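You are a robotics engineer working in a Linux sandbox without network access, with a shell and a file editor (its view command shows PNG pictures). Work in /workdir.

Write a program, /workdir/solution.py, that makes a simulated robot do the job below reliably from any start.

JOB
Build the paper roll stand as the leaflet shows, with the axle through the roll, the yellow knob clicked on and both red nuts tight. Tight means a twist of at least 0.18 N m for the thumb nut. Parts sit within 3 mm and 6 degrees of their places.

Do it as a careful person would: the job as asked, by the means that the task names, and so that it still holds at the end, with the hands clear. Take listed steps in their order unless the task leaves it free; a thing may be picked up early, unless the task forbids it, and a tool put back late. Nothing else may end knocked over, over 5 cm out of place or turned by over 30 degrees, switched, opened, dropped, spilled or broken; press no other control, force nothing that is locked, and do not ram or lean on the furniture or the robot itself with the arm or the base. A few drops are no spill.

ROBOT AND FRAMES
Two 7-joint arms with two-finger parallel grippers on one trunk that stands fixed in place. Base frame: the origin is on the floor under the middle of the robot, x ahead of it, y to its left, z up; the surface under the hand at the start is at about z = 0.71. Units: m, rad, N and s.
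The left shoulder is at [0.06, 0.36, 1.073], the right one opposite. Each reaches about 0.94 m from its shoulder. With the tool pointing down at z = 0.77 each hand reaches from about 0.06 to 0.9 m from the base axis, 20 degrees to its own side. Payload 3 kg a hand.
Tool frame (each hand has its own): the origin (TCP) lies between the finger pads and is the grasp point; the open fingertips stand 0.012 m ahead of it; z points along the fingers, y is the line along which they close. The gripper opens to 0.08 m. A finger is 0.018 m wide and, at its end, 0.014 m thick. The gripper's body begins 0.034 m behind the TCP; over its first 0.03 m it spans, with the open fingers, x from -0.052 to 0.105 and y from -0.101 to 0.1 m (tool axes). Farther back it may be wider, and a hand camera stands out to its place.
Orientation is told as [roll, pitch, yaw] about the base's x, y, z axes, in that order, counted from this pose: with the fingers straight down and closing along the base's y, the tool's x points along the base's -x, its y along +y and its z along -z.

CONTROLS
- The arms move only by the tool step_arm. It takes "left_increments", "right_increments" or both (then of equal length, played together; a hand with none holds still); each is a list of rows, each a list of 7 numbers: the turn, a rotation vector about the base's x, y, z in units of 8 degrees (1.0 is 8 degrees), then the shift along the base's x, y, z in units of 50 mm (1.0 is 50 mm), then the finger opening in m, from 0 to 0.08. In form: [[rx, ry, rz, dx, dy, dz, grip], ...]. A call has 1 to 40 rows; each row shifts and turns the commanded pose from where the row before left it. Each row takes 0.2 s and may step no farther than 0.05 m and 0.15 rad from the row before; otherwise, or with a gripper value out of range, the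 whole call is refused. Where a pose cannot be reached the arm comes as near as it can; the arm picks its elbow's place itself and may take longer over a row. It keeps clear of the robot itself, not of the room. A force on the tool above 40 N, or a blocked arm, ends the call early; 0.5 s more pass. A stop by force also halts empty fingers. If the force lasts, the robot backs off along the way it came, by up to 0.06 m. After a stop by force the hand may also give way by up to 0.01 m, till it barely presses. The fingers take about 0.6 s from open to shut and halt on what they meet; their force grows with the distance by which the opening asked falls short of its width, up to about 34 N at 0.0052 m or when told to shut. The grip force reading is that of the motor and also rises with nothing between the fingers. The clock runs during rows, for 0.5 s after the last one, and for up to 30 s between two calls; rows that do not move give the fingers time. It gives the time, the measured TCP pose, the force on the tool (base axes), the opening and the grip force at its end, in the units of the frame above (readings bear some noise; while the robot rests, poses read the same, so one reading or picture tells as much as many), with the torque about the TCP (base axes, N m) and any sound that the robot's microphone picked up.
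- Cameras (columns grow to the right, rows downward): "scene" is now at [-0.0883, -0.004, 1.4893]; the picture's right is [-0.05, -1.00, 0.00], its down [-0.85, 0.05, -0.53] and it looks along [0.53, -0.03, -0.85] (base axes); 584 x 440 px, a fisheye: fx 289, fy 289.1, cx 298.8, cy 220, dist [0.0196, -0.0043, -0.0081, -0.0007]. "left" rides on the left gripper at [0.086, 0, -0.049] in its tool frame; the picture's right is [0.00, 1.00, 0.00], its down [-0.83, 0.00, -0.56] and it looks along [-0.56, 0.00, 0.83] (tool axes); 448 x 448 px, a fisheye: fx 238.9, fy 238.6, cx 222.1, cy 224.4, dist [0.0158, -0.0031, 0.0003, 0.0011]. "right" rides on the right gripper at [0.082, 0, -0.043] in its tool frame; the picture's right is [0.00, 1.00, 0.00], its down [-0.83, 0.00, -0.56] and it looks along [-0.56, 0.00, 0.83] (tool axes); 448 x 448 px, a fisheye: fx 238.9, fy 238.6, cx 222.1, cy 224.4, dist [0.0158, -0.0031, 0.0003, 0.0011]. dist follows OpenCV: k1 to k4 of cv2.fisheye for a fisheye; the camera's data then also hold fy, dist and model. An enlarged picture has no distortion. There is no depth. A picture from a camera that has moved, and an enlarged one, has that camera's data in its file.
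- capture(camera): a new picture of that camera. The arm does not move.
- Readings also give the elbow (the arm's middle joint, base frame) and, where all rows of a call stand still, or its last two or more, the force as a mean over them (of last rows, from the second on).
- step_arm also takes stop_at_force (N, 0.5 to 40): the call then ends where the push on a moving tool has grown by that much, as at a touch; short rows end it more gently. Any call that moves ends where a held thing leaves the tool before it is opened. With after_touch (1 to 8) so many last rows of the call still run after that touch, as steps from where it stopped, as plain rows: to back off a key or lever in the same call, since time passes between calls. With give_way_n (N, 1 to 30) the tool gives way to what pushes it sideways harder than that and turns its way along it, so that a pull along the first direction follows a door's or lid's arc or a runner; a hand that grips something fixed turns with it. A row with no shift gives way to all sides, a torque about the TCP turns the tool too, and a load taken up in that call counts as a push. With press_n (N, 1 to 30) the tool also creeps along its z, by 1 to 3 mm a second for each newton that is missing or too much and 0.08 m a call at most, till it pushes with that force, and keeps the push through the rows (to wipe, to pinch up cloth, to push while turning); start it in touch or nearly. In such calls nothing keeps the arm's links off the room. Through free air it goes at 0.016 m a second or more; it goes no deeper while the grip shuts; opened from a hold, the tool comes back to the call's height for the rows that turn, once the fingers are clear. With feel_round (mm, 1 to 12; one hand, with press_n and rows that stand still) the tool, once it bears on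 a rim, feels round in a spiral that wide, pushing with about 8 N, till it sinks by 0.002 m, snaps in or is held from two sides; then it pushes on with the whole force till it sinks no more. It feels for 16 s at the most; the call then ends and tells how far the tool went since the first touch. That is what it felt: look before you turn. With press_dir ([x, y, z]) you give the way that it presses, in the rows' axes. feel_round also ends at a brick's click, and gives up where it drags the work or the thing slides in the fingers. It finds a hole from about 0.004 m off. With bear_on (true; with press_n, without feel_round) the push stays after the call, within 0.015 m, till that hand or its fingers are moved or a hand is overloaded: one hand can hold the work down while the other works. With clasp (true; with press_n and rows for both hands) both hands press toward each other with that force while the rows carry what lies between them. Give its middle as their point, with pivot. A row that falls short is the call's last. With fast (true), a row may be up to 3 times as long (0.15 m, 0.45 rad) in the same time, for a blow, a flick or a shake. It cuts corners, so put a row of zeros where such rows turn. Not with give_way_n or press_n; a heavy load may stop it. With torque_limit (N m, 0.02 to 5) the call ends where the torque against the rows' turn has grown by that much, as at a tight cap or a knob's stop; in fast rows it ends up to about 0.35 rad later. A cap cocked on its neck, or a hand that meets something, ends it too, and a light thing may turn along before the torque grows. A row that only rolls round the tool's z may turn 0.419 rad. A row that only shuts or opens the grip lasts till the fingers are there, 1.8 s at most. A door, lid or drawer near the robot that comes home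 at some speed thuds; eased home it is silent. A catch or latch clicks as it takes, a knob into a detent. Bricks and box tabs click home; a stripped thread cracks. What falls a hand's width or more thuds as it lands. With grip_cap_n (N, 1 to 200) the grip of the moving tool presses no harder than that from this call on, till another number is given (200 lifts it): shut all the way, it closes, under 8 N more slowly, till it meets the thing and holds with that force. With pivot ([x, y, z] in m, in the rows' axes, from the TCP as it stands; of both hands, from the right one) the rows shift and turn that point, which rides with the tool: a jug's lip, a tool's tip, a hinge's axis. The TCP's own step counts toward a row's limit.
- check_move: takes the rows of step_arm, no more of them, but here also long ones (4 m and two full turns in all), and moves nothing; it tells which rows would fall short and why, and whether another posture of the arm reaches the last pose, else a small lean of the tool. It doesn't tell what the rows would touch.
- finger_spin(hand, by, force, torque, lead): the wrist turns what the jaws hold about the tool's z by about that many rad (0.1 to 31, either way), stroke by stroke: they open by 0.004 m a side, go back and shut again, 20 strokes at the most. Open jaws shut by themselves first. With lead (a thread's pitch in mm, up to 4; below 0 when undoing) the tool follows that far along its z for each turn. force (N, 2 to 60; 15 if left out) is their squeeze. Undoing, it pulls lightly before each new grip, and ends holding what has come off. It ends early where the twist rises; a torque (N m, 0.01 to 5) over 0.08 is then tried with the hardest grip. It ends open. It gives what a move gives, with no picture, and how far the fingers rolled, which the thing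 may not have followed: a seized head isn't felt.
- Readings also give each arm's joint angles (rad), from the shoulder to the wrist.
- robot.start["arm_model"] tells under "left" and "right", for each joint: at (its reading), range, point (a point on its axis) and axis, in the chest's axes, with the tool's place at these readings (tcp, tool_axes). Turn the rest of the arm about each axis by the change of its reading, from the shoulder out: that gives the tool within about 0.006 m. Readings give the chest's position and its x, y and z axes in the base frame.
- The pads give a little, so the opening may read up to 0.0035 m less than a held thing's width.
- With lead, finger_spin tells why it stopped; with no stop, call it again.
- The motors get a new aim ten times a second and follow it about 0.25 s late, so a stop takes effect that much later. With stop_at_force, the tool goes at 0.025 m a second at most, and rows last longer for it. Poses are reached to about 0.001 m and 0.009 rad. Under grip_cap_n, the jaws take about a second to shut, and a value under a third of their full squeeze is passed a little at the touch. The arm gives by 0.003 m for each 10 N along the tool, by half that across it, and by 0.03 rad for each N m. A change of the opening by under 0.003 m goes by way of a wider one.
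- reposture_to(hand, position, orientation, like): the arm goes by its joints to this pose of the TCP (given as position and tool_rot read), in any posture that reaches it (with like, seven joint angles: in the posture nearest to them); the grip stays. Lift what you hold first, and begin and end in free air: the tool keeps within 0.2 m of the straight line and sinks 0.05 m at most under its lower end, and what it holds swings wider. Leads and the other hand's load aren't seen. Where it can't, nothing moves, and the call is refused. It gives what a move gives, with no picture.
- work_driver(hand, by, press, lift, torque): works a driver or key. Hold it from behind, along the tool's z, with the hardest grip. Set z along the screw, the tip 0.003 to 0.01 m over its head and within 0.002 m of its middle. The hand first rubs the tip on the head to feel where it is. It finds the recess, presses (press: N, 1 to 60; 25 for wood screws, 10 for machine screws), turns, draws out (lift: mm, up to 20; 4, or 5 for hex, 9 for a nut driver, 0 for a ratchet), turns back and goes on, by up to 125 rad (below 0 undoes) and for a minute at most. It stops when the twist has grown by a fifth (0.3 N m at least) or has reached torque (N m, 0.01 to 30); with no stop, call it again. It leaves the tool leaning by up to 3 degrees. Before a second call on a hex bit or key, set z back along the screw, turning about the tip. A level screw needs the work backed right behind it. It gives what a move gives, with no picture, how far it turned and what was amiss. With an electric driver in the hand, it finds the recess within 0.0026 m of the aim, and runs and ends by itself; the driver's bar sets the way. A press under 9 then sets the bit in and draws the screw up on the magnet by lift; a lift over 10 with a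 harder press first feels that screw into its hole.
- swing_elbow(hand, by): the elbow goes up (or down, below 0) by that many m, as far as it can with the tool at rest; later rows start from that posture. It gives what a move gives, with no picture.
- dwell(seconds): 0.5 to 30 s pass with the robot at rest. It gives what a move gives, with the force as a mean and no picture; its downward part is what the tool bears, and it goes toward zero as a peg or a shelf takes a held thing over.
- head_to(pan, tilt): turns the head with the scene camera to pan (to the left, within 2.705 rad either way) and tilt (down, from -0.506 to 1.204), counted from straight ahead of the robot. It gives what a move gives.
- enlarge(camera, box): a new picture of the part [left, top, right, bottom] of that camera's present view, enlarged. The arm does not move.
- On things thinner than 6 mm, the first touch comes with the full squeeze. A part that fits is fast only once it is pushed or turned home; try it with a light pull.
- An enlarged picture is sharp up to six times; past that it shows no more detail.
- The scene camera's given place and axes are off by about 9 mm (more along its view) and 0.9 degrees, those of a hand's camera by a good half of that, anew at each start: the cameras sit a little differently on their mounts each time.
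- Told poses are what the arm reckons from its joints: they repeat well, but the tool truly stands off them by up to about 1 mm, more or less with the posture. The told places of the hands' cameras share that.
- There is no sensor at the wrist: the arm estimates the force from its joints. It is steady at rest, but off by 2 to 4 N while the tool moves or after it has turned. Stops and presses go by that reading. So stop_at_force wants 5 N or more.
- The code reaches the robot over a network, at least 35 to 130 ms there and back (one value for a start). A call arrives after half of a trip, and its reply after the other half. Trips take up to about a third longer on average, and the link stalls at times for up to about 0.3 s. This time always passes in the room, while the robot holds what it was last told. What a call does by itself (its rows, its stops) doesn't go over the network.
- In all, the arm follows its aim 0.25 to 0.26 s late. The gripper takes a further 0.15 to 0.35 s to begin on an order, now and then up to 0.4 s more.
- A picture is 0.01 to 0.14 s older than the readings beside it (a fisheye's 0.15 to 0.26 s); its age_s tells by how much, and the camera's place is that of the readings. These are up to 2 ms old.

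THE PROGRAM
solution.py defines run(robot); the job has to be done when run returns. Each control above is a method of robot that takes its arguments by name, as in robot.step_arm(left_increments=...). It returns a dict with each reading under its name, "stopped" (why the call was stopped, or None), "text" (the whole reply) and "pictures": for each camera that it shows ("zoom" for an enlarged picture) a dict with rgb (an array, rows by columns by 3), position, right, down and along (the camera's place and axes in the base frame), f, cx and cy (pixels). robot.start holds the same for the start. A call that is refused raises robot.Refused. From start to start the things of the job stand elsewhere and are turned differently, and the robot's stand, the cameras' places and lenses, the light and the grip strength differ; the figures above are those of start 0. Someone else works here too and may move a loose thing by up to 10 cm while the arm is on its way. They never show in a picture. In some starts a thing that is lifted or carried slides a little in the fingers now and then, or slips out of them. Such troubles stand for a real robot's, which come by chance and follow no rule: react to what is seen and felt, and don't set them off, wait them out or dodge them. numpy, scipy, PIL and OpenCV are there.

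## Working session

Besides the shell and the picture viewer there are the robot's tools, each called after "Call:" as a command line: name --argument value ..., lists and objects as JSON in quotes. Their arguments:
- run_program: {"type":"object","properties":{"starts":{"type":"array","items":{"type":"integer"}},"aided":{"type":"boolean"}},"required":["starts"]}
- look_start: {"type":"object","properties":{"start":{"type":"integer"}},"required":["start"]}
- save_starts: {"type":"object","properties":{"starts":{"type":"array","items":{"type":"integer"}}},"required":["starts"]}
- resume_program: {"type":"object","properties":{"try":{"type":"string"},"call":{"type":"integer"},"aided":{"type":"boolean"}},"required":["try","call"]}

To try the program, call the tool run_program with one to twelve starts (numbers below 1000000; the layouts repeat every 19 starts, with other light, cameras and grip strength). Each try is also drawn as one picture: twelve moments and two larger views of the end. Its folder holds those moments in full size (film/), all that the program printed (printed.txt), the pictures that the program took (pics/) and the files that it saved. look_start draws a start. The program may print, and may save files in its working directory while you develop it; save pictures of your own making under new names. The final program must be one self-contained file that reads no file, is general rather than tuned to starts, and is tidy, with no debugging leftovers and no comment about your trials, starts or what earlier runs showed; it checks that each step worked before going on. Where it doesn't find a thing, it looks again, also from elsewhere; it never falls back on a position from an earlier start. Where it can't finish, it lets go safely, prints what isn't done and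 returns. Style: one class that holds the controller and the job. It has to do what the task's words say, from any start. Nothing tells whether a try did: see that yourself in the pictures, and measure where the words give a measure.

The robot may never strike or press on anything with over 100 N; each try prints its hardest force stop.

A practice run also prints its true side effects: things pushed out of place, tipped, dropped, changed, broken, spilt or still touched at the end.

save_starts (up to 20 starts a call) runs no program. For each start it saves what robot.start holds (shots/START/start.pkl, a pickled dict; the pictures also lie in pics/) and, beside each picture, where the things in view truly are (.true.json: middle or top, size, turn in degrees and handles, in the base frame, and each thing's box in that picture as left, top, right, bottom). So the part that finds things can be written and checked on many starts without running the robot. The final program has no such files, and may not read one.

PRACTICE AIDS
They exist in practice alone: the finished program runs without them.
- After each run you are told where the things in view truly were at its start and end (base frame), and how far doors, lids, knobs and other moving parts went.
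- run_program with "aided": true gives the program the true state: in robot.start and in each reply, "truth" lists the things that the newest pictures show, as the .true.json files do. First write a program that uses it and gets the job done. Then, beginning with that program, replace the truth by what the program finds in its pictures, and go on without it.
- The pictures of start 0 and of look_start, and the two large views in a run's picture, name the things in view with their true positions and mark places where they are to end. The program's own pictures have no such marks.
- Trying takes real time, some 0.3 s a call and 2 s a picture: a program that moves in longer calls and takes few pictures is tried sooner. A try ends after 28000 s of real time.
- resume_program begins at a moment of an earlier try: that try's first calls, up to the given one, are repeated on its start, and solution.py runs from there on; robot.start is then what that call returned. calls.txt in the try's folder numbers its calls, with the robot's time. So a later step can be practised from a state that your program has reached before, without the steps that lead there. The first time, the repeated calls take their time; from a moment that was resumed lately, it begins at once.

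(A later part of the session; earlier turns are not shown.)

View /workdir/tmp/a.png

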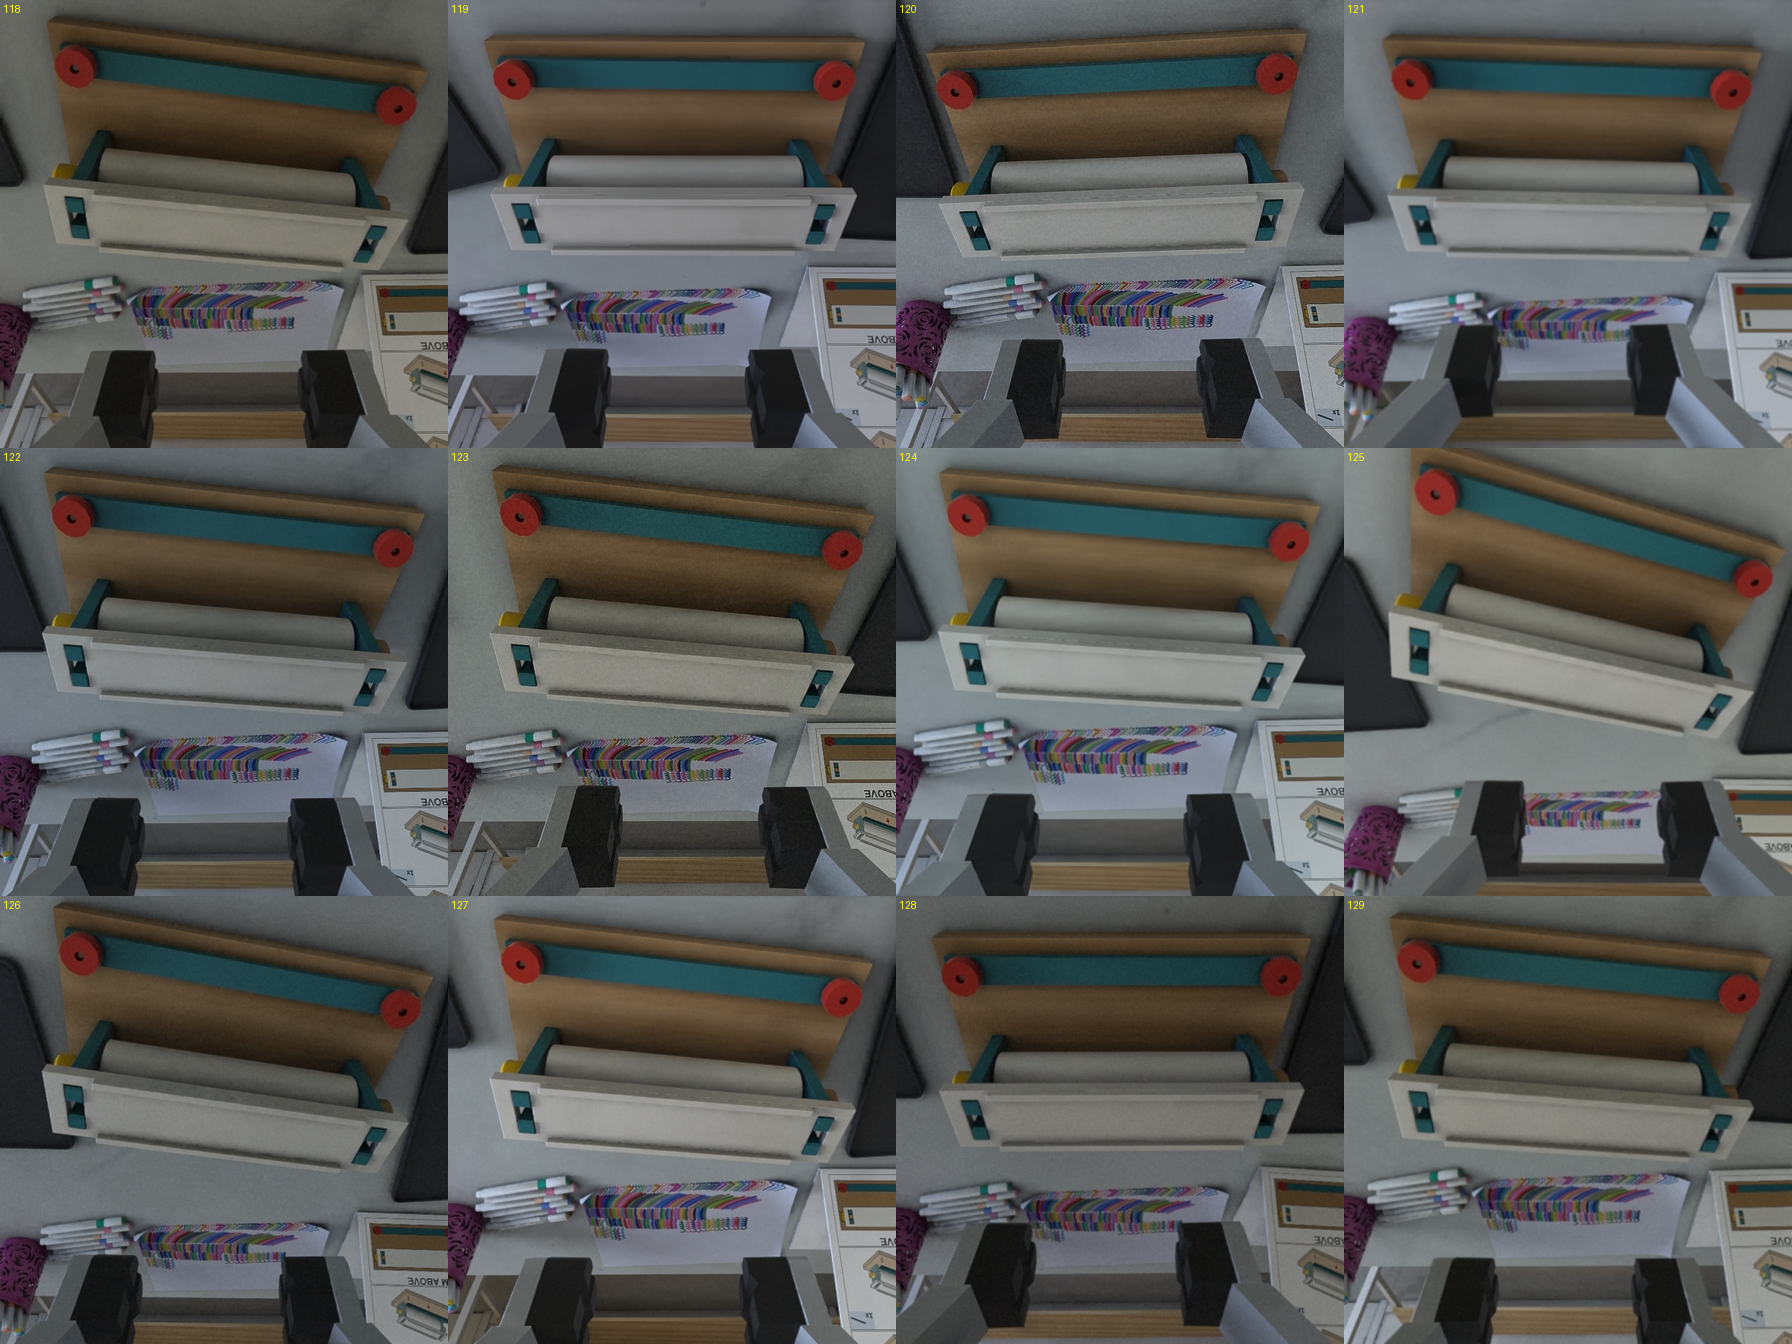

